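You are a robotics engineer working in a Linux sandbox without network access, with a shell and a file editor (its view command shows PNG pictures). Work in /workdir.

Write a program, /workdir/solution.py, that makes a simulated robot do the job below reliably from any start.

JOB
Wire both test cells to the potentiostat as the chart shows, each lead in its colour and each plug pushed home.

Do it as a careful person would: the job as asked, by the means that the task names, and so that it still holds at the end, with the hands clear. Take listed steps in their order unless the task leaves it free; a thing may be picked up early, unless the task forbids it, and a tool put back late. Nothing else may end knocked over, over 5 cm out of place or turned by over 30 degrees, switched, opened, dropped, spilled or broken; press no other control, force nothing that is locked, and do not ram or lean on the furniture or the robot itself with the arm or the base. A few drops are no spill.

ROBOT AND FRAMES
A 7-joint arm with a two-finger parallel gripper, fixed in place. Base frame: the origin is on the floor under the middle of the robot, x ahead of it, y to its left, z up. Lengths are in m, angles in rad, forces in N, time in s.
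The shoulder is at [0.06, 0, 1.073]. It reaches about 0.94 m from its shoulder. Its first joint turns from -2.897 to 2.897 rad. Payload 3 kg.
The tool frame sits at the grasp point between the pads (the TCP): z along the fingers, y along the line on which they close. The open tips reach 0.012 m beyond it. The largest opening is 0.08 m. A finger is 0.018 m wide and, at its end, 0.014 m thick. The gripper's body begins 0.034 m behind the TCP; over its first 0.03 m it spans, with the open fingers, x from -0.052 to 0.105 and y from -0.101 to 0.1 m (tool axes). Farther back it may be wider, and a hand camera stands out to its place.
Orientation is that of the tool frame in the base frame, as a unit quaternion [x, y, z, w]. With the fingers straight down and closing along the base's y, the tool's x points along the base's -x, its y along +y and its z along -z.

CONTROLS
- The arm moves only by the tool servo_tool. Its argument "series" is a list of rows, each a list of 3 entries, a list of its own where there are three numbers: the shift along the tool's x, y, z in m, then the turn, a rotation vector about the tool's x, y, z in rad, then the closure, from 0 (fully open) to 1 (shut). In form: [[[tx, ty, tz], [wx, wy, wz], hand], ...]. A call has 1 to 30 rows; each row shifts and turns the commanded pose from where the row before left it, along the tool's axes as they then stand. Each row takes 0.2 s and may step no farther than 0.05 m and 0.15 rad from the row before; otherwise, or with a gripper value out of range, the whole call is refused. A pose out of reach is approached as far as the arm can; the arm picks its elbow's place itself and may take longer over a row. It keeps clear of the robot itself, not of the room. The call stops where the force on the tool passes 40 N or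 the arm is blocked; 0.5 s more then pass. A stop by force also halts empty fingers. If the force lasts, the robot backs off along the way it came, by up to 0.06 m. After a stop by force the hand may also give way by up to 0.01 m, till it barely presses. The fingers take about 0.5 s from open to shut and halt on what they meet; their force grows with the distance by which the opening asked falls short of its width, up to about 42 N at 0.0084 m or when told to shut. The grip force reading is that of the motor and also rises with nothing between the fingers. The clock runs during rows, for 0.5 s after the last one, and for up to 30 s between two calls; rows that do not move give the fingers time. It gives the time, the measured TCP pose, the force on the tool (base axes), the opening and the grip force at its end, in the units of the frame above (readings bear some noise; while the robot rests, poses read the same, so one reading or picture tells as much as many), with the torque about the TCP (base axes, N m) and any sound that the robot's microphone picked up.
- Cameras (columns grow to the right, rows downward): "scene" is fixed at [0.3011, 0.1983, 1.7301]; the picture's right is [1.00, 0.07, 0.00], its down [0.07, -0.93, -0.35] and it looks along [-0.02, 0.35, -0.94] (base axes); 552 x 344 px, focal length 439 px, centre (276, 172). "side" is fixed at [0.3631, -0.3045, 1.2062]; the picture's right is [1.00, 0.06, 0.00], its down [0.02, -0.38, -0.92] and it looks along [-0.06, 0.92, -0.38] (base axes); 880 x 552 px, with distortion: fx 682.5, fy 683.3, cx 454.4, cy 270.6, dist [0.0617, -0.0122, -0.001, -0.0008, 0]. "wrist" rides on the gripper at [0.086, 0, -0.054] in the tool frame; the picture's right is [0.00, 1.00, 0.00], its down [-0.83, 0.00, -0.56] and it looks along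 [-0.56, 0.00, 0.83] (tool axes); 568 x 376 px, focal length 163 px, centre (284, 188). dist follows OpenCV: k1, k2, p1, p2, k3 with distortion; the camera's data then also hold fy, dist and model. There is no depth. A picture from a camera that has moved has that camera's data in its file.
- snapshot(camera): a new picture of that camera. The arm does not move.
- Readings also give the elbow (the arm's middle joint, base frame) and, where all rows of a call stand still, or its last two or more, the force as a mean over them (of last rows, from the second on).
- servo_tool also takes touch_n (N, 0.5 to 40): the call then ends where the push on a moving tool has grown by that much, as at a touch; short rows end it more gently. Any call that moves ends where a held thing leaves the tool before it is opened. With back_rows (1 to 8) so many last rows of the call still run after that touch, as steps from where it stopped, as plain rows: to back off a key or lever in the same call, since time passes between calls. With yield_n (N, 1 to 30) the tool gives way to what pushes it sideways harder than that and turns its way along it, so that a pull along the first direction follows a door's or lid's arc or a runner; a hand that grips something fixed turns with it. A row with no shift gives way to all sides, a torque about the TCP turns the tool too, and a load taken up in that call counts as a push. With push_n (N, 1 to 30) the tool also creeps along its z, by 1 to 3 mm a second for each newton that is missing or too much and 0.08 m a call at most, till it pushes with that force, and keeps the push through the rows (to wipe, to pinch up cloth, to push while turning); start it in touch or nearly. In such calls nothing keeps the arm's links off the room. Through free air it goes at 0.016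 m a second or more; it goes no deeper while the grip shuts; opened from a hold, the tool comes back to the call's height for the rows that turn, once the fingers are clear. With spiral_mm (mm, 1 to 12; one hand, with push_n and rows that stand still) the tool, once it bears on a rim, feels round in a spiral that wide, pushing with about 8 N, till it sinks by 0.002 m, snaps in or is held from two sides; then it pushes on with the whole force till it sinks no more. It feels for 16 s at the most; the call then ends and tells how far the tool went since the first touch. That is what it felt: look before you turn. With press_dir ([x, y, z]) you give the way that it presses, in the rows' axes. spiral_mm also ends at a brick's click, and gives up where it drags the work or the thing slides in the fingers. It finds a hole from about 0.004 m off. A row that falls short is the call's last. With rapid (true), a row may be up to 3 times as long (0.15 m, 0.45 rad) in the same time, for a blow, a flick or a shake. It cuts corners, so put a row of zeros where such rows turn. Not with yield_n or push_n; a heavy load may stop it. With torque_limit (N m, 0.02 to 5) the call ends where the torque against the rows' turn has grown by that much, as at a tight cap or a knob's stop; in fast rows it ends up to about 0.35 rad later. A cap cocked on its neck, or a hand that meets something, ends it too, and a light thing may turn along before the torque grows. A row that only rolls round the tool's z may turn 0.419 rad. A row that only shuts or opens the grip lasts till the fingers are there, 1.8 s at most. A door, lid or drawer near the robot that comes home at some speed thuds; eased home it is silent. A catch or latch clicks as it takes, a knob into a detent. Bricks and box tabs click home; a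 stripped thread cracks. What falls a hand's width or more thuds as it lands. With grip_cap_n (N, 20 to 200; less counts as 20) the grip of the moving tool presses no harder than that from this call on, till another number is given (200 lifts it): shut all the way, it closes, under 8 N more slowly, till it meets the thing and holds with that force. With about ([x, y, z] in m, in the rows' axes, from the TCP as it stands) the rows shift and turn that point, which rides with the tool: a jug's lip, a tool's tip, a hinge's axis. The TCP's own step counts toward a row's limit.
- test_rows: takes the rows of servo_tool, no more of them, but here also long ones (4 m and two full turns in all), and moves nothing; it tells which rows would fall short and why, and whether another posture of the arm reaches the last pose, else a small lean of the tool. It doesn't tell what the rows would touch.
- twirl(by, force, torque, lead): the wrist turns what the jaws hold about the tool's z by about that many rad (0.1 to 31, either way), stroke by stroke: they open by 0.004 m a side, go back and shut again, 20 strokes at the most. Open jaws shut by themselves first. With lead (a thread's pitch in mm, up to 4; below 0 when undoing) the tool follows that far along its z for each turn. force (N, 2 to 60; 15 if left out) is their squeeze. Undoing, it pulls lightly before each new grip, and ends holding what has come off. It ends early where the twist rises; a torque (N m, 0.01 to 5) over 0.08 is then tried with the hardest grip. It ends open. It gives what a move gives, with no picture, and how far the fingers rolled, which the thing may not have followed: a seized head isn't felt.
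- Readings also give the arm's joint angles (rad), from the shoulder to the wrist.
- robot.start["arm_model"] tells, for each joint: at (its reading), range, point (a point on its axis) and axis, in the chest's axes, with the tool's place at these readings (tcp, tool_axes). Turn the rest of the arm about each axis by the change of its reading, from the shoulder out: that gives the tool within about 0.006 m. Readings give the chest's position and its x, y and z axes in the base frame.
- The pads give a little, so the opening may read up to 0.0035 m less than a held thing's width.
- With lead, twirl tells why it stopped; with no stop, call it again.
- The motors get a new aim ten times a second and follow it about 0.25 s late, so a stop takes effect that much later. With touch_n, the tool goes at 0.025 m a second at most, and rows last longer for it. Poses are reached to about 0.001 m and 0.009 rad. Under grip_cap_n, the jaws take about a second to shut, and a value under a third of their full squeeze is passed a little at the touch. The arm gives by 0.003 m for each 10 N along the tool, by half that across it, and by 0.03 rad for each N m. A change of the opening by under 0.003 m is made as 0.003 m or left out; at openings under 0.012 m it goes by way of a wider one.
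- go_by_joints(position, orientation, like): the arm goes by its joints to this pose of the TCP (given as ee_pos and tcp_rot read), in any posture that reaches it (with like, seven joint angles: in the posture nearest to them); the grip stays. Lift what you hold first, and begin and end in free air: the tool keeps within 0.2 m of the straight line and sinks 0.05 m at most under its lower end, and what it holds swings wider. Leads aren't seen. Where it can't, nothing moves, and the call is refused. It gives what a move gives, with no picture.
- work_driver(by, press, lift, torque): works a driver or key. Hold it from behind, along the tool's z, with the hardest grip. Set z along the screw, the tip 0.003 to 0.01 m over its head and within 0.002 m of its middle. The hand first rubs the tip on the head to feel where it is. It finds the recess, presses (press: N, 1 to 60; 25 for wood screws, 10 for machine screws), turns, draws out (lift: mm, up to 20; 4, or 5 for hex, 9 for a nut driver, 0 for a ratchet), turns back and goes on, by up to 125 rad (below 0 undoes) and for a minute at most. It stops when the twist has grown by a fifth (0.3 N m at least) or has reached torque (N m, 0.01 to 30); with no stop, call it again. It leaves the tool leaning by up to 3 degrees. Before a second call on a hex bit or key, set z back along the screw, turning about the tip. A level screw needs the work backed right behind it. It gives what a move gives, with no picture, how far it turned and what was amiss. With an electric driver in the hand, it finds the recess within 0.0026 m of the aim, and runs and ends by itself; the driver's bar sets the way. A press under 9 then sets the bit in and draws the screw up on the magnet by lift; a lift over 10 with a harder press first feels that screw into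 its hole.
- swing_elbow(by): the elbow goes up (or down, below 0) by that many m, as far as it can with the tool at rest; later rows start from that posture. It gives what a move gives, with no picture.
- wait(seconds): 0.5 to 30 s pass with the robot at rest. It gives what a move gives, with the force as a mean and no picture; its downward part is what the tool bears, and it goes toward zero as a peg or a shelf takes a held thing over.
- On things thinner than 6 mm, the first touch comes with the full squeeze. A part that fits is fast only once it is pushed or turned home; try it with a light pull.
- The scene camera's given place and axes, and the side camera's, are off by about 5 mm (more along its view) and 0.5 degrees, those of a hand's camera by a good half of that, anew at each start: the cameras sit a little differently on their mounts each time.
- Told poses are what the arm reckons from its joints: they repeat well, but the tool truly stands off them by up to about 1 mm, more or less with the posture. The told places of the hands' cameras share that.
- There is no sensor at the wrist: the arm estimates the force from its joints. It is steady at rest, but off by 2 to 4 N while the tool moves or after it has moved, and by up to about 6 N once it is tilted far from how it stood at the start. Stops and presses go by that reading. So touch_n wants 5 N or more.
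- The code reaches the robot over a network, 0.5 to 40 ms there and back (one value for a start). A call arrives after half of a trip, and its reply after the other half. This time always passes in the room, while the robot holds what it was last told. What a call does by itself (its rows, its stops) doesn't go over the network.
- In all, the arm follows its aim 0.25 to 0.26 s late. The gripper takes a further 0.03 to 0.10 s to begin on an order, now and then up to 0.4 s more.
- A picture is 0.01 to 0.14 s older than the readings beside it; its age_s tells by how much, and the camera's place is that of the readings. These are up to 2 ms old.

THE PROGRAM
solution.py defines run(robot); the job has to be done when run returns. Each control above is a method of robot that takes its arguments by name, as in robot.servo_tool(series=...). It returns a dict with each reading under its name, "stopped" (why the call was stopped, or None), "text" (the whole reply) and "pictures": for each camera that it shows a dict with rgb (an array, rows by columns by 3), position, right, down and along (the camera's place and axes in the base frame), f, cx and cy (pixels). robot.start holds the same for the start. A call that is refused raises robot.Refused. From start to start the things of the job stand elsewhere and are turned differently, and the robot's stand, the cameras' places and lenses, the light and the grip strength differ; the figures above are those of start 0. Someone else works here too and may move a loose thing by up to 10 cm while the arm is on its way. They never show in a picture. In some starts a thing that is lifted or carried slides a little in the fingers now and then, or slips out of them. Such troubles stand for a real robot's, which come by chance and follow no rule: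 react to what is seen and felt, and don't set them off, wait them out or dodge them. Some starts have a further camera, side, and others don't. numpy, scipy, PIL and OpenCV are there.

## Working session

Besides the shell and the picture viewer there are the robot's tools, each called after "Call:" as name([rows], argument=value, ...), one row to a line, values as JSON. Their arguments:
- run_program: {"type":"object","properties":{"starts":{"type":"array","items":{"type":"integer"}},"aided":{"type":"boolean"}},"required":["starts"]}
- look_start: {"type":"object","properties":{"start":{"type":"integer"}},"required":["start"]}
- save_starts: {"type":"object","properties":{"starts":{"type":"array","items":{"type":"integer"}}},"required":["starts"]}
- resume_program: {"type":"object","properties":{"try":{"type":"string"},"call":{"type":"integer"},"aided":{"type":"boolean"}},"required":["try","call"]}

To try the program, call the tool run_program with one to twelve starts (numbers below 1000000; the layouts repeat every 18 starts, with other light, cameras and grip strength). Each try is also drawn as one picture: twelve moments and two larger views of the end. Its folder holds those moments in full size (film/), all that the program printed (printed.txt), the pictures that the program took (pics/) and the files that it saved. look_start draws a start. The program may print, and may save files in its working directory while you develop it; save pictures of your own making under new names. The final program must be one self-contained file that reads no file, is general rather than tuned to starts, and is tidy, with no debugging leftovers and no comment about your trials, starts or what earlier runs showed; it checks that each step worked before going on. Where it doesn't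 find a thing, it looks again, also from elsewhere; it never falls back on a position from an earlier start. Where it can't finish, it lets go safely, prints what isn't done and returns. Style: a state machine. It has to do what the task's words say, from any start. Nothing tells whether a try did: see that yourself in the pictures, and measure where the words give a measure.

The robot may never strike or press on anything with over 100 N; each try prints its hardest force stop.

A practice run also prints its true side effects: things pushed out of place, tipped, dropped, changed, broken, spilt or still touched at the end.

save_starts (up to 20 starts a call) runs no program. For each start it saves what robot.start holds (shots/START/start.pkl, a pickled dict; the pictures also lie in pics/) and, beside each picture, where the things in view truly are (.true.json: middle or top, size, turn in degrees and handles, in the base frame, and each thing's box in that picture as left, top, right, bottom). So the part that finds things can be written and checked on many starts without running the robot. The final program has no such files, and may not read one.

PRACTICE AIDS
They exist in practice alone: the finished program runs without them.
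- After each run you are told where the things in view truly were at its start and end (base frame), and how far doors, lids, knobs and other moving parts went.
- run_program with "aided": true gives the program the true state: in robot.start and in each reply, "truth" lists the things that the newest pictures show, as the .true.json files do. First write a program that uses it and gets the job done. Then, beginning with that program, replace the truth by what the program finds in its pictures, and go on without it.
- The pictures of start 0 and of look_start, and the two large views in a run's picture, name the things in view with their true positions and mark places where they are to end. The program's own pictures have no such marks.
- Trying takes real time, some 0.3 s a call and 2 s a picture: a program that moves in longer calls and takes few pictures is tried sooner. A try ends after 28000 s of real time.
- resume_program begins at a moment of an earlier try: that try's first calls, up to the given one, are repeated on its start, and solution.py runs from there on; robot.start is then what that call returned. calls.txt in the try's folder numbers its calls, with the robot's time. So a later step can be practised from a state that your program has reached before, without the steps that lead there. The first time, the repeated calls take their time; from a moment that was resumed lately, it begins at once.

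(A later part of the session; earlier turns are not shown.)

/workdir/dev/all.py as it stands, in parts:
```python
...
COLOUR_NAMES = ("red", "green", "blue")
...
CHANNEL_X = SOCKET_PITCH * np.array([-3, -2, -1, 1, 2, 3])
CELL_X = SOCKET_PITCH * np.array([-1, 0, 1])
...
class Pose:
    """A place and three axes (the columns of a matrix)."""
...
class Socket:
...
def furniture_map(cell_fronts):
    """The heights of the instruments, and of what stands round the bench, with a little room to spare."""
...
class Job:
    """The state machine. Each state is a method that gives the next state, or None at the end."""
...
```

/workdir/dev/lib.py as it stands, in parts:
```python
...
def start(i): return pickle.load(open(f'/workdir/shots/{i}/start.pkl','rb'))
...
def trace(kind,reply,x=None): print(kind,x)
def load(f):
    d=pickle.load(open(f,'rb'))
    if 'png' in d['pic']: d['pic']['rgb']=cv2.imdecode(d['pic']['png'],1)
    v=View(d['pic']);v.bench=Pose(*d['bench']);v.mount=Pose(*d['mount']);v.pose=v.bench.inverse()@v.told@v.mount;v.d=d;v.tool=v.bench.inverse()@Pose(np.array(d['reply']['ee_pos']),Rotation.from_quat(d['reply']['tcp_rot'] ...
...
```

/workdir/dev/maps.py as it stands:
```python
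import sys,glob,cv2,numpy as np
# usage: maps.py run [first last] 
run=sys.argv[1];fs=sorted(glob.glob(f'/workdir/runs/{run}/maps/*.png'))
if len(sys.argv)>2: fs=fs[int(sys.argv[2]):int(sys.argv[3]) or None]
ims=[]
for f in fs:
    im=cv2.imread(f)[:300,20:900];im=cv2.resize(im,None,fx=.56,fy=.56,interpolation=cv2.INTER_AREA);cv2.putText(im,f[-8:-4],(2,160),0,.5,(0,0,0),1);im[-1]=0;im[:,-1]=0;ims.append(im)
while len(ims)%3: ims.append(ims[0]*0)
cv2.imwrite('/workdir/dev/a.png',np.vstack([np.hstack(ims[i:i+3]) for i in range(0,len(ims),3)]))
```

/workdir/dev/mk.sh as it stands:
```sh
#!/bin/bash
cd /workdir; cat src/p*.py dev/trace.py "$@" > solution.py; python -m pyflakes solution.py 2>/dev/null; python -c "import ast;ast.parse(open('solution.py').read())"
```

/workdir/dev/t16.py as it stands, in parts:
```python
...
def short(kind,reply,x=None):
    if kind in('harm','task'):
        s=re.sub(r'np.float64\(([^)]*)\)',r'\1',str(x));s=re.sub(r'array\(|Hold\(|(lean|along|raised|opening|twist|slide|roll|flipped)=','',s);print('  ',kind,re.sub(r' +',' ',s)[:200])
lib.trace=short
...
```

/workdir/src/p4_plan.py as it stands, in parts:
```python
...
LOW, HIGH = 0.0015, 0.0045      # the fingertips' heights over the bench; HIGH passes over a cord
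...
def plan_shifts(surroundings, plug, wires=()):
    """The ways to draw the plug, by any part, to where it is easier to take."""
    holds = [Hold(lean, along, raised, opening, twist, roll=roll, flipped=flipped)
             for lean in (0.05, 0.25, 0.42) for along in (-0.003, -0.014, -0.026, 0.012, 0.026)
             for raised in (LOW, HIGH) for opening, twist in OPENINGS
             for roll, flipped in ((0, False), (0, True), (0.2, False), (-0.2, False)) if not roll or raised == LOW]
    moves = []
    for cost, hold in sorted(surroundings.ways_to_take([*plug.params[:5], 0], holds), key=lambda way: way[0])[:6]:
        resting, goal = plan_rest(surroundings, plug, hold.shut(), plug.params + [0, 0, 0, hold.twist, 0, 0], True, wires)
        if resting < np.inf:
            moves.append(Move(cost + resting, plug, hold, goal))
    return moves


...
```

```bash
cd /workdir && grep -B7 "SETBACK The fingers did not" runs/010_start2/trace.txt | grep -E "^  \[|SETBACK" | cut -c1-200; echo; for r in runs/008_start* runs/010_start*; do echo -n "$r: "; grep -B1 "STATE carry" $r/trace.txt | grep -o "gap0.[0-9]*" | tr '\n' ' ' | sed 's/gap0.0//g'; echo; done;  for r in runs/010_start*; do echo -n "$r: "; grep "^held" $r/trace.txt | awk -F, '{printf "%s ",$2*1000}'; echo; done
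```

```text
  [410] look
  [411] t659.1 p[0.2611, 0.6338, 0.8001] F[0.8, -0.9, -0.3] [0.65, -0.91, -0.16] gap0.0339   
  [412] t663.0 p[0.2606, 0.6342, 0.7559] F[0.0, -0.5, 0.3] [0.3, -0.54, 0.6] gap0.0339  {'touch_n': 7} 
  [413] t663.9 p[0.261, 0.6344, 0.7559] F[0.2, -0.3, -0.2] [0.24, -0.32, -0.12] gap0.0   
  [414] t664.8 p[0.261, 0.6344, 0.756] F[0.4, -0.3, -0.1] [0.29, -0.32, -0.18] gap0.0339   
SETBACK The fingers did not shut on the plug alone.
  [555] look
  [556] t876.0 p[0.4279, 0.47, 0.8031] F[-0.5, -0.5, -0.5] [-0.44, -0.59, -0.55] gap0.04   
  [557] t880.1 p[0.4268, 0.47, 0.7577] F[0.3, -0.9, 2.1] [0.24, -0.79, 2.01] gap0.04  {'touch_n': 7} 
  [558] t881.1 p[0.427, 0.4698, 0.7607] F[-1.0, -2.3, 7.9] [-0.73, -2.19, 6.79] gap0.0   
  [559] t882.4 p[0.4269, 0.4696, 0.7608] F[-0.7, -0.7, 1.2] [-0.82, -0.75, 1.57] gap0.04   
SETBACK The fingers did not shut on the plug alone.

runs/008_start0: 148 148 148 148 148 148 148 148 148 148 148 148 
runs/008_start1: 146 146 146 148 146 146 148 146 148 146 146 146 146 146 
runs/008_start2: 148 148 148 148 148 148 148 148 148 148 154 148 148 
runs/008_start3: 149 149 149 149 149 149 149 149 149 149 149 149 
runs/008_start7: 148 146 149 149 149 148 148 146 146 
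runs/010_start0: 148 148 148 148 148 148 148 148 144 148 148 148 
runs/010_start2: 148 148 148 151 148 148 151 148 148 148 148 
runs/010_start5: 149 149 149 149 149 149 149 149 149 149 149 149 
runs/010_start6: 147 147 147 147 147 147 147 147 147 147 147 147 
runs/010_start7: 148 149 146 149 146 149 148 148 146 149 149 148 
runs/010_start8: 148 148 148 148 148 148 148 148 148 148 148 
runs/010_start0: -1.4 -0.2 -0.5 0.5 -0.2 0.9 -0.4 -2.1 0.6 7.1 -1.1 2.5 
runs/010_start2: 3.2 -0.4 0.2 16.1 -2 -5.7 -2.4 -2.6 -1.7 -4.7 -0.7 -1.2 2.9 
runs/010_start5: 0.9 2.6 1.7 1.6 -1.1 1 -1.5 0.5 -1.3 -0.5 0.1 -2.1 
runs/010_start6: -1.6 3.3 -0.7 3.8 -1.1 1.4 -2.1 5 -0.5 -0.8 0.3 0.5 
runs/010_start7: -1.4 0.4 2.2 -0.2 -2.1 -3.6 0.3 -1.8 -1.8 -2.4 -0.1 -2.6 
runs/010_start8: -1.9 -1.8 -2.4 1.5 -1.7 4.6 -1.5 1.5 0.1 0.1 0.5 
```

```bash
cd /workdir && python - <<'E'
def sub(p,old,new,n=1):
    s=open(p).read();assert s.count(old)==n,(p,old,s.count(old));open(p,'w').write(s.replace(old,new))
p='src/p4_plan.py'
sub(p,'''             for roll, flipped in ((0, False), (0, True), (0.2, False), (-0.2, False)) if not roll or raised == LOW]
''','''             for roll, flipped in ((0, False), (0, True), (0.2, False), (-0.2, False))
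             if not roll or raised == LOW and along == -0.003 and lean < 0.3 and opening < 0.035]
''')
E
cat > dev/resume.py <<'E'

_check=Job.check
def _check0(self):
    if not hasattr(self,'_r'):
        self._r=1
        for p in self.plugs:
            if p.socket: p.socket.clicked=True
    return _check(self)
_check0.__name__='check';Job.check=_check0
def run(robot):
    robot.start['pictures']={n:robot.snapshot(camera=n)['pictures'][n] for n in('scene','wrist')}
    Job(robot).run()
E
dev/mk.sh dev/resume.py; grep -n "" runs/010_start8/calls.txt | sed -n '400,425p' | cut -c1-150; grep -A3 "\[404\]" runs/010_start8/trace.txt | head -3 | cut -c1-100; grep "\[403\]" runs/010_start8/trace.txt | cut -c1-100
```

```text
400:400 717.0 s servo_tool
401:401 719.6 s servo_tool
402:402 721.3 s servo_tool
403:403 722.7 s servo_tool
404:404 724.0 s servo_tool
405:405 728.7 s servo_tool
406:406 731.2 s servo_tool
407:407 731.2 s snapshot
408:408 733.3 s servo_tool
409:409 733.3 s snapshot
410:410 735.3 s servo_tool
411:411 735.3 s snapshot
412:412 737.6 s servo_tool
413:413 737.6 s snapshot
414:414 739.6 s servo_tool
415:415 739.6 s snapshot
416:416 741.5 s servo_tool
417:417 741.5 s snapshot
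418:418 747.6 s servo_tool
419:419 747.6 s snapshot
420:420 749.2 s servo_tool
421:421 749.2 s snapshot
422:422 752.2 s servo_tool
423:423 752.2 s snapshot
424:424 754.3 s servo_tool
425:425 754.3 s snapshot
  [404] look
pairs (0, [(134.5, [5.3, 8.3], [66, 64]), (2088.5, [1407.0, 2167.9], [82, 75]), (2179.4, [9517.3, 26
pairs (1, [(151.2, [27.2, 13.2], [58, 65]), (2081.8, [2193.2, 1376.9], [68, 81]), (2156.4, [8811.6, 
  [403] t741.5 p[0.4244, 0.6046, 0.885] F[1.3, -1.6, 0.5] [1.14, -1.36, 0.29] gap0.0801   
```

Call:
resume_program(try="010_start8", call=406, aided=true)

```text
start 8: the program ran to its end; ended at 855 s after 90 calls; force stops 0; side effects: none; picture: runs/011_start8/film.png
truly, at the start (base frame, m): green lead middle [0.434, 0.536, 0.74]; green plug middle [0.545, 0.52, 0.743], turned -114.0 degrees; green plug middle [0.52, 0.465, 0.743], turned -114.0 degrees; blue lead middle [0.406, 0.392, 0.739]; blue plug middle [0.518, 0.4, 0.743], turned -102.0 degrees; blue plug middle [0.506, 0.341, 0.743], turned -102.0 degrees; red lead middle [0.367, 0.554, 0.739]; red plug middle [0.44, 0.639, 0.743], turned -56.0 degrees; red plug middle [0.474, 0.589, 0.743], turned -56.0 degrees; green lead middle [0.402, 0.058, 0.739]; green plug middle [0.51, 0.028, 0.743], turned -122.0 degrees; green plug middle [0.479, -0.023, 0.743], turned -122.0 degrees; blue lead middle [0.434, 0.231, 0.74]; blue plug middle [0.538, 0.28, 0.743], turned -78.0 degrees; blue plug middle [0.542, 0.224, 0.743], turned -76.0 degrees; red lead middle [0.446, 0.159, 0.74]
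truly, at the end (base frame, m): green lead middle [0.513, 0.507, 0.757]; green plug middle [0.613, 0.58, 0.78], turned -90.0 degrees; green plug middle [0.613, 0.435, 0.78], turned -90.0 degrees; blue lead middle [0.525, 0.508, 0.761]; blue plug middle [0.613, 0.62, 0.78], turned -90.0 degrees; blue plug middle [0.613, 0.395, 0.78], turned -90.0 degrees; red lead middle [0.52, 0.45, 0.77]; red plug middle [0.613, 0.355, 0.78], turned -90.0 degrees; red plug middle [0.613, 0.54, 0.78], turned -90.0 degrees; green lead middle [0.528, 0.18, 0.773]; green plug middle [0.613, 0.09, 0.78], turned -90.0 degrees; green plug middle [0.613, 0.275, 0.78], turned -90.0 degrees; blue lead middle [0.502, 0.202, 0.76]; blue plug middle [0.613, 0.235, 0.78], turned -90.0 degrees; blue plug middle [0.586, 0.231, 0.743], turned -44.0 degrees; red lead middle [0.513, 0.126, 0.758]
The potentiostat was not found.
The potentiostat was not found.
The potentiostat was not found.
The potentiostat was not found.
The potentiostat was not found.
The potentiostat was not found.
The potentiostat was not found.
The potentiostat was not found.
The potentiostat was not found.
The potentiostat was not found.
The potentiostat was not found.
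Not done: all of the wiring
```

```bash
cd /workdir && grep "^sockets" -A2 runs/010_start8/trace.txt; cat > dev/mkresume.py <<'E'
# usage: mkresume.py run  -> writes dev/resume.py with that run's calibration
import sys,glob,pickle,re,numpy as np
run=sys.argv[1]
d=pickle.load(open(sorted(glob.glob(f'/workdir/runs/{run}/looks/*.pkl'))[-1],'rb'))
T=open(f'/workdir/runs/{run}/trace.txt').read()
m=np.array([float(x) for x in re.findall(r'-?\d+\.\d*',re.search(r'sockets (\[\[.*?\]\])',T,re.S)[1])]).reshape(3,3)
open('/workdir/dev/resume.py','w').write(f'''

_check=Job.check
def _check0(self):
    if not hasattr(self,'_r'):
        self._r=1
        for p in self.plugs:
            if p.socket: p.socket.clicked=True
    return _check(self)
_check0.__name__='check';Job.check=_check0
def _locate(self):
    self.arm.bench=Pose(*map(np.array,{[x.tolist() for x in d['bench']]}));self.arm.mount=Pose(*map(np.array,{[x.tolist() for x in d['mount']]}))
    m=np.array({m.tolist()});COL=[2,1,0,1,2,0,1,2,0,1,0,2]
    P=[m[0]+[x,0,0] for x in CELL_X]+[m[1]+[x+.04,0,0] for x in CHANNEL_X]+[m[2]+[x,0,0] for x in CELL_X]
    S=self.sockets=[Socket(f'{{COLOUR_NAMES[c]}} socket {{k+1}}',c,np.r_[p,0,0,0]) for k,(c,p) in enumerate(zip(COL,P))]
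    for a,b in [(2,5),(8,10),(1,3),(6,9),(0,4),(7,11)]: S[a].partner=S[b];S[b].partner=S[a]
    self.furniture=furniture_map([Pose(p+[0,.015,0],np.eye(3)) for p in m[::2]])
    trace("sockets",None,m)
    return self.survey
Job.locate=_locate
''')
E
python dev/mkresume.py 010_start8 && dev/mk.sh dev/resume.py
```

```text
sockets [[-0.2646 -0.0151  0.045 ]
 [-0.04   -0.015   0.0449]
 [ 0.2644 -0.0151  0.0451]]
```

Call:
resume_program(try="010_start8", call=406, aided=true)

```text
start 8: the program ran to its end; ended at 1057 s after 281 calls; force stops 0; side effects: none; picture: runs/012_start8/film.png
truly, at the start (base frame, m): green lead middle [0.434, 0.536, 0.74]; green plug middle [0.545, 0.52, 0.743], turned -114.0 degrees; green plug middle [0.52, 0.465, 0.743], turned -114.0 degrees; blue lead middle [0.406, 0.392, 0.739]; blue plug middle [0.518, 0.4, 0.743], turned -102.0 degrees; blue plug middle [0.506, 0.341, 0.743], turned -102.0 degrees; red lead middle [0.367, 0.554, 0.739]; red plug middle [0.44, 0.639, 0.743], turned -56.0 degrees; red plug middle [0.474, 0.589, 0.743], turned -56.0 degrees; green lead middle [0.402, 0.058, 0.739]; green plug middle [0.51, 0.028, 0.743], turned -122.0 degrees; green plug middle [0.479, -0.023, 0.743], turned -122.0 degrees; blue lead middle [0.434, 0.231, 0.74]; blue plug middle [0.538, 0.28, 0.743], turned -78.0 degrees; blue plug middle [0.542, 0.224, 0.743], turned -76.0 degrees; red lead middle [0.446, 0.159, 0.74]
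truly, at the end (base frame, m): green lead middle [0.513, 0.507, 0.757]; green plug middle [0.613, 0.58, 0.78], turned -90.0 degrees; green plug middle [0.613, 0.435, 0.78], turned -90.0 degrees; blue lead middle [0.525, 0.508, 0.761]; blue plug middle [0.613, 0.62, 0.78], turned -90.0 degrees; blue plug middle [0.613, 0.395, 0.78], turned -90.0 degrees; red lead middle [0.52, 0.45, 0.77]; red plug middle [0.613, 0.355, 0.78], turned -90.0 degrees; red plug middle [0.613, 0.54, 0.78], turned -90.0 degrees; green lead middle [0.533, 0.181, 0.767]; green plug middle [0.613, 0.09, 0.78], turned -90.0 degrees; green plug middle [0.613, 0.275, 0.78], turned -90.0 degrees; blue lead middle [0.479, 0.244, 0.752]; blue plug middle [0.613, 0.235, 0.78], turned -90.0 degrees; blue plug middle [0.544, 0.205, 0.743], turned -97.0 degrees; red lead middle [0.513, 0.131, 0.759]
A plug had to be drawn clear first.
A plug had to be drawn clear first.
The plug is out of reach.
The plug is no longer where it lay.
The plug is out of reach.
The plug is no longer where it lay.
A plug had to be drawn clear first.
The plug is no longer where it lay.
A plug had to be drawn clear first.
The plug is no longer where it lay.
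A plug had to be drawn clear first.
Not done: blue socket 1, green socket 2, green socket 4, blue socket 12
```

```bash
cd /workdir && grep -E "^(move|SETBACK|held|touch|pushed|survey|task|test|refresh|STATE take)|stopped|plug 2.*None" runs/012_start8/trace.txt | sed -E 's/np.float64\(([^)]*)\)/\1/g; s/array\(//g; s/Hold\(//; s/(lean|along|raised|opening|twist|slide|roll|flipped)=//g; s/ +/ /g; s/([0-9]\.[0-9]{4})[0-9]+/\1/g' | cut -c1-200 | head -90; cd dev; python maps.py 012_start8
```

```text
survey [12] real 19
 plug 2 [ 0.0872 -0.0408 0.009 0.7752 -0.0056 0.0002] 0.61 None
task ([ 0.0872, -0.0408, 0.009 , 0.7752, -0.0056, 0.0002]), 'blue socket 12', (14.67, 0.05, 0.0, 0.001, 0.016, 0, 0.0, 0.0, False), [ 0.145 , -0.2051, 0.008 , -0.4345, 0. , 0. ]), True))
refresh ([-0.0011, 0.0007, -0.0008, 0.0166, -0.0014, -0.0002]), 0.84)
task ([ 0.0861, -0.0401, 0.008 , 0.7918, 0. , 0. ]), 'blue socket 12', (14.67, 0.05, 0.0, 0.001, 0.016, 0, 0.0, 0.0, False), [ 0.145 , -0.2051, 0.008 , -0.4345, 0. , 0. ]), True))
test every row is in reach
move ([ 0.1504, -0.1756, 0.008 , -0.4345, 0. , 0. ]), 'TUG', 14.6680, 0.05, 0.0, 0.001, 0.016, 0, 0.0, 0.0, False), [ 0.145 , -0.2051, 0.008 , -0.4345, 0. , 0. ]))
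STATE take
SETBACK A plug had to be drawn clear first.
survey [36] real 77
 plug 2 [ 0.1857 -0.0924 0.0095 -0.6257 0.0614 -0.0001] 0.44 None
task ([ 0.1857, -0.0924, 0.0095, -0.6257, 0.0614, -0.0001]), 'blue socket 12', (10.39, 0.05, 0.0, 0.001, 0.024, 0, 0.0, 0.0, False), [ 0.096 , -0.2495, 0.008 , -0.7531, 0. , 0. ]), True))
refresh ([-0.0003, 0.0001, 0.0007, 0.0049, -0.1234, 0.0001]), 0.68)
task ([ 0.1854, -0.0923, 0.0102, -0.6208, -0.062 , 0. ]), 'blue socket 12', (10.39, 0.05, 0.0, 0.001, 0.024, 0, 0.0, 0.0, False), [ 0.096 , -0.2495, 0.008 , -0.7531, 0. , 0. ]), True))
test every row is in reach
move ([ 0.1202, -0.1732, 0.008 , -0.7531, 0. , 0. ]), 'TUG', 10.3860, 0.05, 0.0, 0.001, 0.024, 0, 0.0, 0.0, False), [ 0.096 , -0.2495, 0.008 , -0.7531, 0. , 0. ]))
STATE take
SETBACK A plug had to be drawn clear first.
survey [60] real 143
 plug 2 [ 0.1538 -0.1861 0.0084 -1.2569 -0.0216 -0.0001] 0.82 None
task ([ 0.1538, -0.1861, 0.0084, -1.2569, -0.0216, -0.0001]), 'blue socket 12', (11.11, 0.25, -0.014, 0.0015, 0.034, 0.2, 0.0, 0, False), [ 0.1738, -0.12 , 0.008 , 0. , 0. , 0. ]), False))
refresh ([ 0.0002, 0.0013, 0.0003, 0.01 , -0.0272, 0. ]), 0.83)
task ([ 0.1541, -0.1848, 0.008 , -1.2469, 0. , -0. ]), 'blue socket 12', (10.82, 0.25, -0.014, 0.0015, 0.034, 0.2, 0.0, 0, False), [ 0.1741, -0.12 , 0.008 , 0. , 0. , 0. ]), False))
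test would fall short: row 2, 3, 4, 5, 6 (row 2: joint 1, 7 at its end (1 is at the shoulder); short by 0.001 m and 0.105 rad; another posture of the arm r
test would fall short: row 2, 3, 4, 5, 6 (row 2: joint 1, 7 at its end (1 is at the shoulder); short by 0.001 m and 0.454 rad; another posture of the arm r
test would fall short: row 2, 3, 4, 5, 6 (row 2: joint 1, 7 at its end (1 is at the shoulder); short by 0.002 m and 0.209 rad; another posture of the arm r
test would fall short: row 2, 3, 4, 5, 6 (row 2: joint 1, 7 at its end (1 is at the shoulder); short by 0.002 m and 0.297 rad; another posture of the arm r
test would fall short: row 2, 3, 4, 5, 6 (row 2: joint 1, 7 at its end (1 is at the shoulder); short by 0.002 m and 0.314 rad; another posture of the arm r
test would fall short: row 2, 3, 4, 5, 6 (row 2: joint 1, 7 at its end (1 is at the shoulder); short by 0.002 m and 0.297 rad; another posture of the arm r
SETBACK The plug is out of reach.
survey [86] real 190
 plug 2 [ 0.1541 -0.185 0.0089 -1.266 -0.0054 0.0004] 0.8 None
task ([-0.2663, -0.0123, 0.0452, 0.0776, -0.0275, 0.0215]), 'green socket 2', (4.58, 0.25, -0.011, 0.0015, 0.023, 0, 0.0, 0.0, False), [-0.2646, -0.0151, 0.045 , 0. , 0. , 0. ]), False))
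task ([-0.1213, -0.0259, 0.056 , 0.0197, 0.0883, 0.0469]), 'green socket 4', [])
task ([-0.3061, -0.0124, 0.0454, 0.0954, -0.038 , -0.0068]), 'blue socket 1', (4.24, 0.45, -0.011, 0.0015, 0.023, 0, 0.0, 0.0, False), [-0.3046, -0.0151, 0.045 , 0. , 0. , 0. ]), False))
refresh None
SETBACK The plug is no longer where it lay.
survey [102] real 212
 plug 2 [ 0.1542 -0.1849 0.0088 -1.2555 -0.0422 0.0003] 0.84 None
task ([ 0.1542, -0.1849, 0.0088, -1.2555, -0.0422, 0.0003]), 'blue socket 12', (12.17, 0.25, -0.003, 0.0015, 0.03, 0, -0.04, 0, False), [ 0.1742, -0.12 , 0.008 , 0. , 0. , 0. ]), False))
refresh ([-0.0003, 0.0001, 0.0002, 0.0061, -0.0112, 0. ]), 0.83)
task ([ 0.1539, -0.1848, 0.008 , -1.2494, 0. , 0. ]), 'blue socket 12', (11.89, 0.25, -0.003, 0.0015, 0.03, 0, -0.04, 0, False), [ 0.1739, -0.12 , 0.008 , 0. , 0. , 0. ]), False))
test would fall short: row 2, 3, 4, 5, 6 (row 2: joint 1, 7 at its end (1 is at the shoulder); short by 0.002 m and 0.367 rad; another posture of the arm r
test would fall short: row 2, 3, 4, 5, 6 (row 2: joint 1, 7 at its end (1 is at the shoulder); short by 0.001 m and 0.506 rad; another posture of the arm r
test would fall short: row 2, 3, 4, 5, 6 (row 2: joint 1, 7 at its end (1 is at the shoulder); short by 0.002 m and 0.367 rad; another posture of the arm r
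test would fall short: row 2, 3, 4, 5, 6 (row 2: joint 1, 7 at its end (1 is at the shoulder); short by 0.002 m and 0.367 rad; another posture of the arm r
test would fall short: row 2, 3, 4, 5, 6 (row 2: joint 1, 7 at its end (1 is at the shoulder); short by 0.003 m and 0.367 rad; another posture of the arm r
test would fall short: row 2, 3, 4, 5, 6 (row 2: joint 1, 7 at its end (1 is at the shoulder); short by 0.001 m and 0.506 rad; another posture of the arm r
SETBACK The plug is out of reach.
survey [128] real 255
 plug 2 [ 0.1541 -0.185 0.0091 -1.2701 -0.0191 0.0005] 0.79 None
task ([-0.266 , -0.0125, 0.0456, 0.0927, -0.0296, 0.0347]), 'green socket 2', (4.82, 0.25, -0.011, 0.0045, 0.023, 0, 0.0, 0.0, False), [-0.2646, -0.0151, 0.045 , 0. , 0. , 0. ]), False))
task ([-0.1211, -0.0249, 0.055 , 0.0185, 0.0992, 0.06 ]), 'green socket 4', [])
task ([-0.3051, -0.0129, 0.0461, 0.1047, -0.035 , 0.0605]), 'blue socket 1', (4.24, 0.45, -0.011, 0.0015, 0.023, 0, 0.0, 0.0, False), [-0.3046, -0.0151, 0.045 , 0. , 0. , 0. ]), False))
refresh None
SETBACK The plug is no longer where it lay.
survey [144] real 279
 plug 2 [ 0.1543 -0.1849 0.0087 -1.263 -0.0349 0.0004] 0.84 None
task ([ 0.1543, -0.1849, 0.0087, -1.263 , -0.0349, 0.0004]), 'blue socket 12', (12.98, 0.25, -0.003, 0.0015, 0.04, 0.4, -0.03, 0, False), [ 0.1743, -0.12 , 0.008 , 0. , 0. , 0. ]), False))
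refresh ([-0.0004, -0. , -0.0001, 0.0173, -0.0135, 0.0001]), 0.83)
task ([ 0.1539, -0.1849, 0.008 , -1.2457, 0. , 0. ]), 'blue socket 12', (12.64, 0.25, -0.003, 0.0015, 0.04, 0.4, -0.03, 0, False), [ 0.1739, -0.12 , 0.008 , 0. , 0. , 0. ]), False))
test would fall short: row 3, 4, 5, 6 (row 3: joint 1, 7 at its end (1 is at the shoulder); short by 0.035 m and 0.0 rad; another posture of the arm reache
test would fall short: row 2, 3, 4, 5, 6 (row 2: joint 1, 7 at its end (1 is at the shoulder); short by 0.002 m and 0.436 rad; another posture of the arm r
test would fall short: row 2, 3, 4, 5, 6 (row 2: joint 1, 7 at its end (1 is at the shoulder); short by 0.002 m and 0.192 rad; another posture of the arm r
test would fall short: row 2, 3, 4, 5, 6 (row 2: joint 2, 7 at its end (1 is at the shoulder); short by 0.001 m and 0.279 rad; another posture of the arm r
test would fall short: row 2, 3, 4, 5, 6 (row 2: joint 1, 7 at its end (1 is at the shoulder); short by 0.001 m and 0.367 rad; another posture of the arm r
test every row is in reach
move ([ 0.1539, -0.1849, 0.008 , -1.2457, 0. , 0. ]), False, 14.6225, 0.25, -0.014, 0.0015, 0.03, 0, 0.0, 0, True), [ 0.0939, -0.16 , 0.008 , 0. , 0. , 0. ]))
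STATE take
refresh ([ 0.0015, 0.0009, 0.0022, -0.0057, 0.0661, 0. ]), 0.88)
refresh ([-0.0015, -0.0007, -0.0021, -0.0007, -0.0885, -0.0003]), 0.84)
SETBACK A plug had to be drawn clear first.
survey [178] real 347
 plug 2 [ 0.1189 -0.1428 0.0087 -0.8453 -0.0145 -0.0001] 0.77 None
task ([-0.2663, -0.0126, 0.045 , 0.0861, -0.0273, 0.013 ]), 'green socket 2', (3.44, 0.25, -0.011, 0.0015, 0.023, 0, 0.0, 0.0, False), [-0.2646, -0.0151, 0.045 , 0. , 0. , 0. ]), False))
task ([-0.1207, -0.0228, 0.0538, 0.0133, 0.1284, 0.0541]), 'green socket 4', (6.51, 0.25, -0.003, 0.0015, 0.023, 0, -0.04, 0.0, False), [-0.12 , -0.015 , 0.0449, 0. , 0. , 0. ]), False))
task ([-0.3069, -0.0123, 0.045 , 0.0723, -0.028 , 0.0162]), 'blue socket 1', (3.84, 0.45, -0.011, 0.0015, 0.023, 0, 0.0, 0.0, False), [-0.3046, -0.0151, 0.045 , 0. , 0. , 0. ]), False))
refresh None
SETBACK The plug is no longer where it lay.
survey [194] real 368
 plug 2 [ 0.1191 -0.143 0.0093 -0.8392 -0.0636 0.0003] 0.72 None
task ([ 0.1191, -0.143 , 0.0093, -0.8392, -0.0636, 0.0003]), 'blue socket 12', (8.21, 0.25, -0.003, 0.0015, 0.03, 0, 0.0, 0, False), [ 0.0991, -0.14 , 0.008 , 0. , 0. , 0. ]), False))
refresh ([-0.0001, -0.0005, 0.0016, -0.0027, 0.0156, -0.0004]), 0.81)
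task ([ 0.119 , -0.1435, 0.0108, -0.8419, -0.048 , -0. ]), 'blue socket 12', (9.14, 0.25, -0.003, 0.0015, 0.03, 0, 0.0, 0, False), [ 0.099, -0.14 , 0.008, 0. , 0. , 0. ]), False))
test would fall short: row 3, 4, 5, 6 (row 3: joint 1, 7 at its end (1 is at the shoulder); short by 0.007 m and 0.0 rad; another posture of the arm reache
test would fall short: row 2, 3, 4, 5, 6 (row 2: joint 2, 7 at its end (1 is at the shoulder); short by 0.002 m and 0.192 rad; another posture of the arm r
test would fall short: row 3, 4, 5, 6 (row 3: joint 1, 7 at its end (1 is at the shoulder); short by 0.007 m and 0.0 rad; another posture of the arm reache
test every row is in reach
move ([ 0.119 , -0.1435, 0.0108, -0.8419, -0.048 , -0. ]), False, 9.7315, 0.05, -0.003, 0.0015, 0.03, 0, 0.0, 0, False), [ 0.099, -0.14 , 0.008, 0. , 0. , 0. ]))
STATE take
```

View /workdir/dev/a.png

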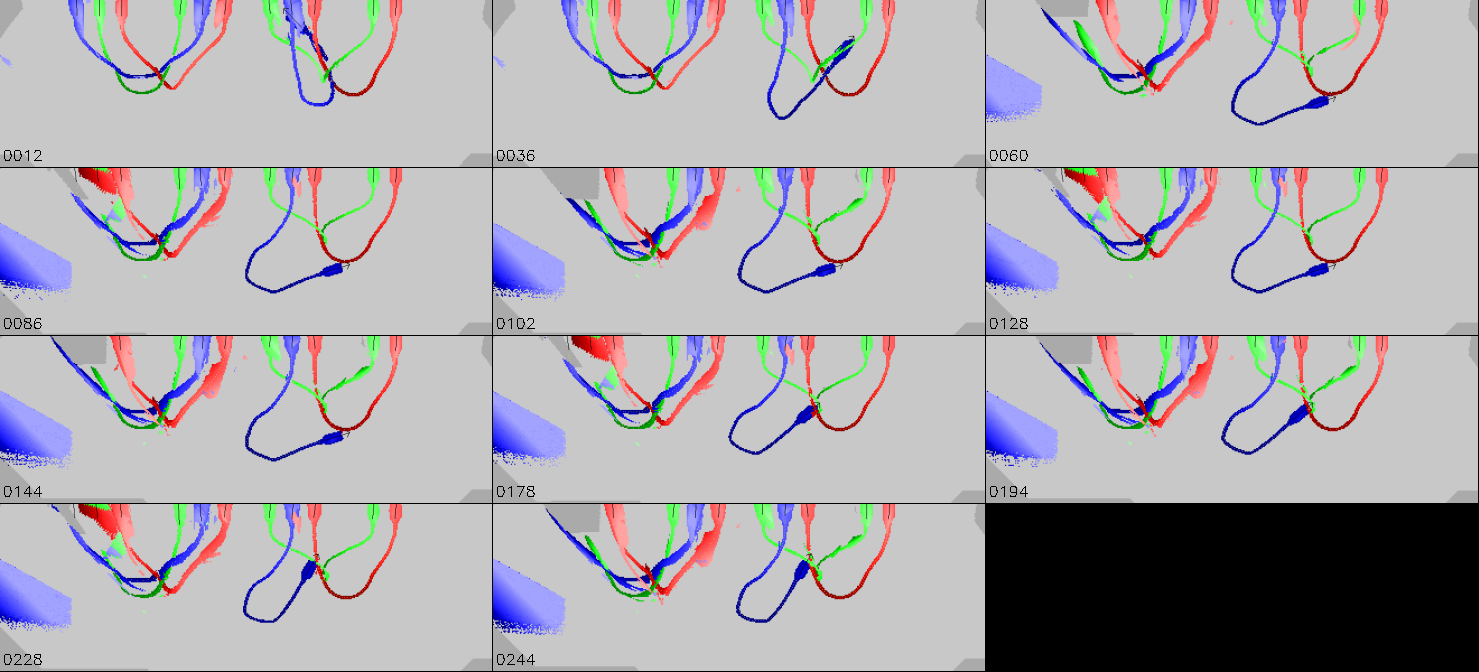

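```bash
cd /workdir/dev && cat > t17.py <<'E'
import pickle,glob,sys,numpy as np
np.set_printoptions(precision=2,suppress=True,linewidth=170)
run=sys.argv[1];a,b,st=map(int,sys.argv[2:5])
for f in sorted(glob.glob(f'/workdir/runs/{run}/looks/*.pkl'))[a:b:st]:
    d=pickle.load(open(f,'rb'));r=d['reply']
    print(f[-8:-4],np.array(r['ee_pos']),np.array(r['joint angles']),np.array(r['elbow']))
E
python t17.py 012_start8 0 34 1; echo; python t17.py 010_start8 0 200 8; echo; python t17.py 010_start2 0 500 25; python - <<'E'
import pickle
d=pickle.load(open('/workdir/shots/0/start.pkl','rb'));print(d['arm_model'])
E
```

```text
0002 [ 0.42 -0.01  0.88] [ 1.   -0.32 -1.14  2.81 -0.58  0.55  0.39] [ 0.09 -0.1   1.38]
0004 [0.55 0.12 0.93] [ 1.29  0.31 -1.1   2.22  0.37  1.02 -0.05] [0.17 0.11 1.36]
0006 [0.41 0.21 0.89] [ 1.62 -0.07 -1.09  2.68 -0.12  0.5   0.63] [0.13 0.02 1.39]
0008 [0.41 0.41 0.88] [ 1.68  0.41 -0.81  2.22  0.47  0.69  0.54] [0.1  0.18 1.34]
0010 [0.54 0.51 0.93] [ 1.2   0.82 -0.62  1.31  0.59  1.33  0.51] [0.21 0.24 1.24]
0012 [0.42 0.6  0.89] [ 1.55  0.82 -0.67  1.52  0.57  1.    0.73] [0.12 0.27 1.24]
0014 [0.56 0.27 0.85] [ 1.29  0.56 -0.74  2.19  0.63  0.48  0.09] [0.17 0.19 1.31]
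0016 [0.56 0.18 0.85] [ 1.19  0.47 -0.76  2.33  0.66  0.41 -0.09] [0.18 0.16 1.33]
0018 [0.45 0.16 0.8 ] [ 1.42  0.41 -0.84  2.6   0.86  0.34  0.25] [0.15 0.17 1.34]
0026 [ 0.42 -0.01  0.88] [ 2.24  0.26 -2.15  2.82  0.46  0.51 -0.33] [0.09 0.07 1.39]
0028 [0.54 0.11 0.93] [ 2.29 -0.3  -2.04  2.23 -0.27  0.99  0.42] [ 0.2  -0.05  1.36]
0030 [0.41 0.21 0.89] [ 2.36  0.15 -1.76  2.68  0.31  0.52  0.32] [0.09 0.08 1.39]
0032 [0.41 0.42 0.89] [ 1.79  0.46 -0.93  2.21  0.56  0.73  0.48] [0.08 0.2  1.33]
0034 [0.54 0.51 0.94] [ 1.26  0.86 -0.72  1.3   0.67  1.37  0.48] [0.2  0.25 1.23]
0036 [0.42 0.6  0.89] [ 1.6   0.85 -0.74  1.51  0.64  1.03  0.69] [0.11 0.28 1.24]
0038 [0.56 0.17 0.84] [ 1.28  0.51 -0.86  2.33  0.79  0.45 -0.2 ] [0.18 0.18 1.32]
0040 [0.56 0.08 0.84] [ 1.12  0.44 -0.84  2.41  0.81  0.39 -0.4 ] [0.2  0.14 1.34]
0042 [0.45 0.19 0.8 ] [ 1.63  0.56 -0.98  2.52  1.    0.49  0.54] [0.12 0.21 1.32]
0050 [ 0.43 -0.01  0.88] [ 2.3   0.24 -2.23  2.82  0.41  0.5  -0.3 ] [0.09 0.06 1.39]
0052 [0.54 0.12 0.93] [ 2.33 -0.28 -2.09  2.23 -0.24  0.98  0.4 ] [ 0.2  -0.04  1.36]
0054 [0.41 0.21 0.89] [ 2.41  0.12 -1.83  2.68  0.25  0.51  0.37] [0.1  0.07 1.39]
0056 [0.42 0.41 0.88] [ 2.86 -0.68 -1.97  2.18 -0.87  0.87  1.44] [0.3  0.01 1.3 ]
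0058 [0.47 0.46 0.91] [ 2.86 -1.4  -1.6   1.81 -1.32  1.51  1.51] [ 0.38 -0.01  1.13]
0060 [0.47 0.46 0.91] [ 2.86 -1.4  -1.6   1.81 -1.32  1.51  1.51] [ 0.38 -0.01  1.13]
0062 [0.47 0.21 0.84] [ 2.06 -1.36 -1.67  2.49 -1.67  1.32  1.43] [ 0.28 -0.24  1.13]
0064 [0.47 0.12 0.85] [ 1.77 -1.34 -1.67  2.6  -1.68  1.27  1.25] [ 0.2  -0.29  1.14]
0066 [ 0.54 -0.05  0.88] [ 1.59 -1.34 -1.61  2.33 -1.43  1.38  0.76] [ 0.15 -0.31  1.14]
0068 [ 0.42 -0.01  0.89] [ 1.33 -1.33 -1.51  2.71 -1.42  1.38  0.89] [ 0.07 -0.32  1.15]
0070 [0.54 0.12 0.94] [ 2.01 -1.25 -1.52  2.14 -1.11  1.55  0.98] [ 0.26 -0.24  1.18]
0072 [0.47 0.14 0.87] [ 1.9  -1.27 -1.62  2.48 -1.43  1.3   1.21] [ 0.24 -0.26  1.16]
0074 [0.41 0.21 0.88] [ 2.03 -1.25 -1.55  2.56 -1.38  1.31  1.42] [ 0.27 -0.23  1.17]
0076 [0.54 0.31 0.87] [ 2.5  -1.27 -1.7   2.01 -1.35  1.33  1.33] [ 0.35 -0.12  1.16]
0078 [0.41 0.41 0.88] [ 2.7  -1.25 -1.66  2.13 -1.34  1.33  1.65] [ 0.37 -0.06  1.16]
0080 [0.46 0.46 0.87] [ 2.86 -1.5  -1.6   1.88 -1.51  1.52  1.59] [ 0.39 -0.01  1.09]

0002 [0.47 0.31 1.  ] [ 0.82  0.   -0.17  2.28 -0.    0.87  0.66] [0.12 0.05 1.39]
0018 [0.54 0.15 0.87] [ 0.53  0.2  -0.26  2.56 -0.31  0.1   0.58] [0.19 0.05 1.37]
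0034 [0.56 0.48 0.84] [ 0.76  0.68  0.01  1.72 -0.18  0.65  0.91] [0.25 0.18 1.27]
0059 [ 0.42 -0.    0.89] [ 0.22 -0.17 -0.25  2.84 -0.1   0.47  0.06] [ 0.09 -0.01  1.4 ]
0085 [0.41 0.21 0.88] [ 0.56 -0.03 -0.02  2.68 -0.    0.49  0.55] [0.12 0.04 1.39]
0110 [0.54 0.12 0.94] [0.18 0.14 0.04 2.23 0.05 0.96 0.19] [0.18 0.03 1.37]
0132 [ 0.42 -0.    0.88] [ 0.01 -0.16 -0.03  2.84 -0.02  0.46  0.01] [ 0.09 -0.    1.4 ]
0148 [0.56 0.16 0.81] [ 0.52  0.44 -0.31  2.44 -0.64 -0.09  0.86] [0.25 0.08 1.32]
0173 [0.54 0.44 0.85] [ 0.52  0.61  0.25  1.87 -0.42  0.61  1.06] [0.26 0.14 1.29]
0198 [0.54 0.11 0.93] [0.03 0.14 0.19 2.23 0.02 0.96 0.2 ] [0.18 0.02 1.37]
0224 [0.41 0.42 0.88] [ 0.79  0.28  0.07  2.24 -0.04  0.63  0.89] [0.17 0.12 1.35]
0246 [0.54 0.11 0.94] [ 0.84  0.17 -0.63  2.24  0.17  0.97  0.1 ] [0.18 0.06 1.37]
0265 [0.56 0.13 0.82] [ 0.7   0.38 -0.35  2.47  0.4   0.09 -0.01] [0.22 0.1  1.34]
0287 [ 0.51 -0.07  0.84] [ 0.32  0.19 -0.41  2.62  0.44  0.22 -0.5 ] [0.2  0.01 1.37]
0313 [0.42 0.61 0.89] [ 1.36  0.74 -0.41  1.53  0.35  0.94  0.84] [0.15 0.26 1.25]
0341 [0.41 0.21 0.88] [ 1.28 -0.04 -0.75  2.68 -0.06  0.49  0.59] [0.13 0.03 1.39]
0367 [0.54 0.51 0.94] [ 1.1   0.77 -0.45  1.32  0.46  1.29  0.57] [0.22 0.23 1.25]
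0386 [0.55 0.19 0.82] [ 1.04  0.46 -0.55  2.39  0.63  0.17 -0.05] [0.2  0.15 1.32]
0408 [0.56 0.18 0.85] [ 1.23  0.48 -0.79  2.33  0.7   0.42 -0.12] [0.18 0.17 1.33]
0424 [0.54 0.51 0.94] [ 1.26  0.85 -0.71  1.31  0.66  1.35  0.47] [0.2  0.25 1.23]
0440 [0.41 0.41 0.88] [ 1.77  0.46 -0.91  2.21  0.55  0.72  0.48] [0.09 0.19 1.33]
0456 [ 0.42 -0.    0.89] [ 1.04 -0.36 -1.19  2.8  -0.65  0.57  0.44] [ 0.09 -0.11  1.38]
0472 [0.54 0.51 0.94] [ 1.25  0.84 -0.7   1.31  0.65  1.35  0.48] [0.2  0.25 1.24]
0488 [0.41 0.41 0.88] [ 1.71  0.42 -0.84  2.22  0.49  0.7   0.52] [0.1  0.19 1.34]
0504 [ 0.42 -0.01  0.89] [ 1.02 -0.34 -1.16  2.81 -0.6   0.56  0.41] [ 0.09 -0.1   1.38]

0002 [0.32 0.49 1.  ] [ 0.76  0.1   0.33  2.15 -0.04  0.9   0.32] [0.12 0.09 1.38]
0058 [0.43 0.39 0.84] [ 0.41  0.36  0.35  2.34 -0.36  0.33  0.28] [0.22 0.1  1.34]
0124 [0.55 0.39 0.8 ] [ 0.29  0.64  0.34  2.03 -0.78  0.34  0.88] [0.29 0.1  1.28]
0189 [0.52 0.23 0.88] [-0.39  0.29  0.82  2.36 -0.37  0.61 -0.07] [0.22 0.   1.36]
0254 [0.38 0.54 0.87] [ 0.42  0.6   0.66  1.92 -0.5   0.8   0.57] [0.25 0.14 1.3 ]
0332 [0.31 0.58 0.81] [ 0.84  0.63  0.29  2.01 -0.7   0.34  0.84] [0.21 0.2  1.28]
0400 [0.52 0.39 0.94] [ 0.46  0.44  0.29  1.81 -0.14  1.11  0.03] [0.23 0.11 1.33]
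0461 [0.38 0.54 0.87] [ 0.94  0.48  0.1   1.94 -0.07  0.72  0.3 ] [0.18 0.18 1.31]
0529 [0.63 0.28 0.87] [ 0.49  0.51 -0.03  1.89  0.03  0.74 -0.34] [0.26 0.1  1.31]
0584 [0.41 0.53 0.85] [ 0.69  0.55  0.29  2.   -0.37  0.5   0.45] [0.22 0.17 1.3 ]
0649 [0.21 0.61 0.86] [ 0.86  0.57  0.5   1.92 -0.39  0.75  0.8 ] [0.18 0.2  1.3 ]
0718 [0.23 0.68 0.93] [ 0.99  0.76  0.43  1.34 -0.2   1.27  0.62] [0.18 0.25 1.25]
0774 [0.39 0.34 0.81] [ 0.61  0.36  0.07  2.56 -0.62 -0.03  0.46] [0.21 0.11 1.34]
0836 [0.15 0.73 0.87] [ 1.05  0.92  0.57  1.33 -0.52  1.05  0.91] [0.17 0.28 1.21]
0898 [0.21 0.61 0.86] [ 0.66  0.65  0.73  1.9  -0.59  0.81  0.93] [0.22 0.19 1.29]
0960 [0.35 0.37 0.88] [-0.15  0.23  1.01  2.48 -0.36  0.57  0.37] [0.18 0.05 1.37]
1022 [0.52 0.23 0.89] [-0.46  0.31  0.9   2.35 -0.42  0.63 -0.02] [ 0.22 -0.01  1.36]
1078 [0.45 0.33 0.84] [-0.16  0.41  0.77  2.4  -0.73  0.38  0.43] [0.25 0.03 1.34]
{'at': [1.26135, -0.52482, 0.29391, 2.68519, 0.17855, 0.96831, 1.41633], 'range': [[-2.86234, 2.86234], [-1.72788, 1.72788], [-2.86234, 2.86234], [0.10472, 3.03687], [-2.86234, 2.86234], [-0.57596, 3.12414], [-3.64774, 2.07694]], 'point': [[0.06, 0.0, 0.0], [0.06, 0.0, 0.0], [0.0118, -0.1508, 0.2735], [0.0098, -0.0785, 0.313], [0.0511, 0.2821, 0.1629], [0.0511, 0.2821, 0.1629], [0.0646, 0.3693, 0.056]], 'axis': [[0.0, 0.0, 1.0], [-0.9525, 0.3045, 0.0], [-0.1526, -0.4773, 0.8654], [-0.988, 0.0527, -0.1451], [0.1265, 0.815, -0.5654], [-0.988, 0.1543, 0.0014], [-0.0011, 0.0018, -1.0]], 'slides': [False, False, False, False, False, False, False], 'tcp': [0.0645, 0.3694, -0.044], 'tool_axes': [[-1.0, 0.0005, 0.0011], [0.0005, 1.0, 0.0018], [-0.0011, 0.0018, -1.0]]}
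```

```bash
cd /workdir && python - <<'E'
import re,collections,numpy as np
for run in ['010_start0','010_start2','010_start5','010_start6','010_start7','010_start8']:
    D=collections.defaultdict(list)
    for l in open(f'runs/{run}/trace.txt'):
        m=re.match(r'  plug \d \[(.*?)\] (\S+) \w+ socket (\d+)',l)
        if m: D[int(m[3])].append(float(m[1].split()[1])*1e3+15)
    print(run,' '.join(f'{k}:{np.mean(v):.1f}/{(np.diff(v).min() if len(v)>1 else 0):.1f}' for k,v in sorted(D.items())))
E
grep -h -o "gap0.[0-9]* [a-z][a-z ,]*" runs/0*/trace.txt | cut -d' ' -f2- | sort | uniq -c | sort -rn | head
```

```text
010_start0 1:-0.1/-0.2 2:0.0/-0.5 3:-0.4/0.2 4:2.0/-0.2 5:0.8/-0.6 6:2.1/0.0 7:2.5/-0.3 8:0.5/0.0 9:2.7/-1.9 10:-0.0/-0.1 11:-0.3/-0.5 12:-0.1/-0.4
010_start2 1:-0.5/-0.2 2:-0.6/-0.3 3:-1.0/-0.4 4:2.0/-0.5 5:-0.4/-0.2 6:0.3/-3.5 8:-0.4/-0.5 9:-0.0/-1.8 11:-0.5/-0.5 12:-0.7/-0.2
010_start5 1:-0.5/-0.3 2:-0.6/-0.9 3:-1.2/-0.1 4:2.0/-0.4 5:0.5/-1.1 6:2.0/0.0 7:2.2/-0.1 8:0.7/-0.4 9:2.4/-2.0 10:-0.3/0.0 11:-0.5/-0.4 12:-0.1/-0.4
010_start6 1:-1.0/-0.7 2:-0.9/-0.8 3:-1.1/-0.2 4:1.8/-0.3 5:1.0/-0.6 6:1.6/0.0 7:2.1/-0.5 8:0.1/-0.1 9:1.8/-1.8 10:-0.1/-0.2 11:-0.3/-0.3 12:-0.2/-0.2
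010_start7 1:-0.7/-0.3 2:-0.9/-0.3 3:-1.0/-0.1 4:2.3/-0.4 5:1.2/-1.4 6:2.0/0.0 7:2.4/0.1 8:0.1/-0.6 9:2.7/-0.8 10:-0.3/-0.6 11:-0.6/-0.4 12:-0.1/-0.3
010_start8 1:-0.5/-0.8 2:-0.9/-0.7 3:-1.5/-0.7 4:1.8/-1.1 5:0.8/-0.9 6:1.7/-1.3 7:2.3/-0.6 8:0.2/-0.7 9:2.5/-1.5 10:-0.2/-0.7 11:-0.6/-0.6
    216 snap 
     70 pop  
      1 snap  
      1 pop  stopped in row 
```

```bash
cd /workdir && grep -c " pop" runs/0*/trace.txt | grep -v ":0"; grep -h -B3 -A1 " pop" runs/009_start0/trace.txt | head -20 | cut -c1-200; python - <<'E'
import pickle,glob
d=pickle.load(open(sorted(glob.glob('/workdir/runs/010_start8/looks/*.pkl'))[30],'rb'));print({k:v for k,v in d['reply'].items() if k not in('truth',)})
E
```

```text
runs/008_start2/trace.txt:1
runs/009_start0/trace.txt:18
runs/009_start1/trace.txt:17
runs/009_start2/trace.txt:17
runs/009_start3/trace.txt:18
  [47] t67.6 p[0.2347, 0.7711, 0.7869] F[0.4, -1.9, 0.5] [0.67, -1.7, 0.49] gap0.0247   
  [48] t68.8 p[0.2293, 0.7661, 0.7879] F[1.8, -0.2, 0.2] [1.72, -0.4, 0.05] gap0.0247   
  [49] t69.7 p[0.2291, 0.7662, 0.7878] F[1.3, 0.2, 0.3] [1.55, -0.02, 0.24] gap0.0148   
  [50] t72.3 p[0.2121, 0.7497, 0.7872] F[1.5, -0.4, 0.2] [1.43, -0.4, 0.2] gap0.0148 pop  
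  [51] t73.4 p[0.2136, 0.7505, 0.7873] F[0.1, -0.7, 0.2] [0.1, -0.6, 0.11] gap0.0148   
--
  [55] t79.6 p[0.2337, 0.7702, 0.7876] F[1.1, -0.3, 1.1] [1.1, -0.27, 1.14] gap0.0247   
  [56] t80.8 p[0.2299, 0.7669, 0.7879] F[1.4, 0.8, 1.6] [1.37, 0.68, 1.58] gap0.0247   
  [57] t81.7 p[0.2298, 0.7664, 0.7874] F[2.0, 3.0, 2.1] [1.88, 2.53, 1.87] gap0.0148   
  [58] t84.5 p[0.2129, 0.7498, 0.7882] F[1.8, 1.9, 0.4] [1.69, 1.89, 0.45] gap0.0148 pop  
  [59] t85.6 p[0.2131, 0.7506, 0.7854] F[0.0, -0.2, 0.8] [0.17, 0.03, 0.82] gap0.0148   
--
  [65] t95.3 p[0.236, 0.7689, 0.7874] F[0.4, 1.4, -1.6] [0.48, 1.04, -1.24] gap0.0247   
  [66] t96.5 p[0.2297, 0.7664, 0.7876] F[2.3, 1.0, -0.7] [2.03, 0.92, -0.72] gap0.0247   
  [67] t97.4 p[0.2297, 0.7664, 0.7876] F[2.3, 0.6, -0.7] [2.32, 0.71, -0.68] gap0.0148   
  [68] t100.2 p[0.2128, 0.7498, 0.7877] F[2.3, -0.4, -0.3] [2.29, -0.42, -0.34] gap0.0148 pop  
  [69] t101.3 p[0.2138, 0.7516, 0.7899] F[1.6, -0.8, 0.7] [1.52, -0.8, 0.61] gap0.0148   
--
  [75] t111.7 p[0.2349, 0.7689, 0.791] F[1.3, 0.1, 0.2] [0.97, 0.07, -0.02] gap0.0247   
  [76] t112.8 p[0.2294, 0.7659, 0.7874] F[1.4, -0.1, 0.3] [1.39, 0.1, 0.31] gap0.0247   
{'stopped': None, 'text': "time_s: 132.9\nee_pos: [0.545, 0.5149, 0.9351]\ntcp_rot: [0.001, 0.995, 0.0, -0.099]\nft_force: [1.0, 0.4, 1.5]\nmean force: [1.2, -0.08, 1.64]\nwrist_torque: [-0.23, 0.17, -0.02]\nfinger_gap: 0.0798\ngrasp_force: 0.1\njoint angles: [0.698, 0.724, 0.115, 1.333, 0.07, 1.23, 0.763]\nelbow: [0.261, 0.1809, 1.256]\njoints allow a turn about the tool's z of: [1.396, -4.712]\nchest position: [-0.0001, 0.0, 1.073]\nchest axes: [[1.0, -0.0001, -0.0001], [0.0001, 1.0, 0.0], [0.0001, 0.0, 1.0]]", 'time_s': 132.9, 'ee_pos': [0.545, 0.5149, 0.9351], 'tcp_rot': [0.001, 0.995, 0.0, -0.099], 'ft_force': [1.0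, 0.4, 1.5], 'mean force': [1.2, -0.08, 1.64], 'wrist_torque': [-0.23, 0.17, -0.02], 'finger_gap': 0.0798, 'grasp_force': 0.1, 'joint angles': [0.698, 0.724, 0.115, 1.333, 0.07, 1.23, 0.763], 'elbow': [0.261, 0.1809, 1.256], "joints allow a turn about the tool's z of": [1.396, -4.712], 'chest position': [-0.0001, 0.0, 1.073], 'chest axes': [[1.0, -0.0001, -0.0001], [0.0001, 1.0, 0.0], [0.0001, 0.0, 1.0]]}
```

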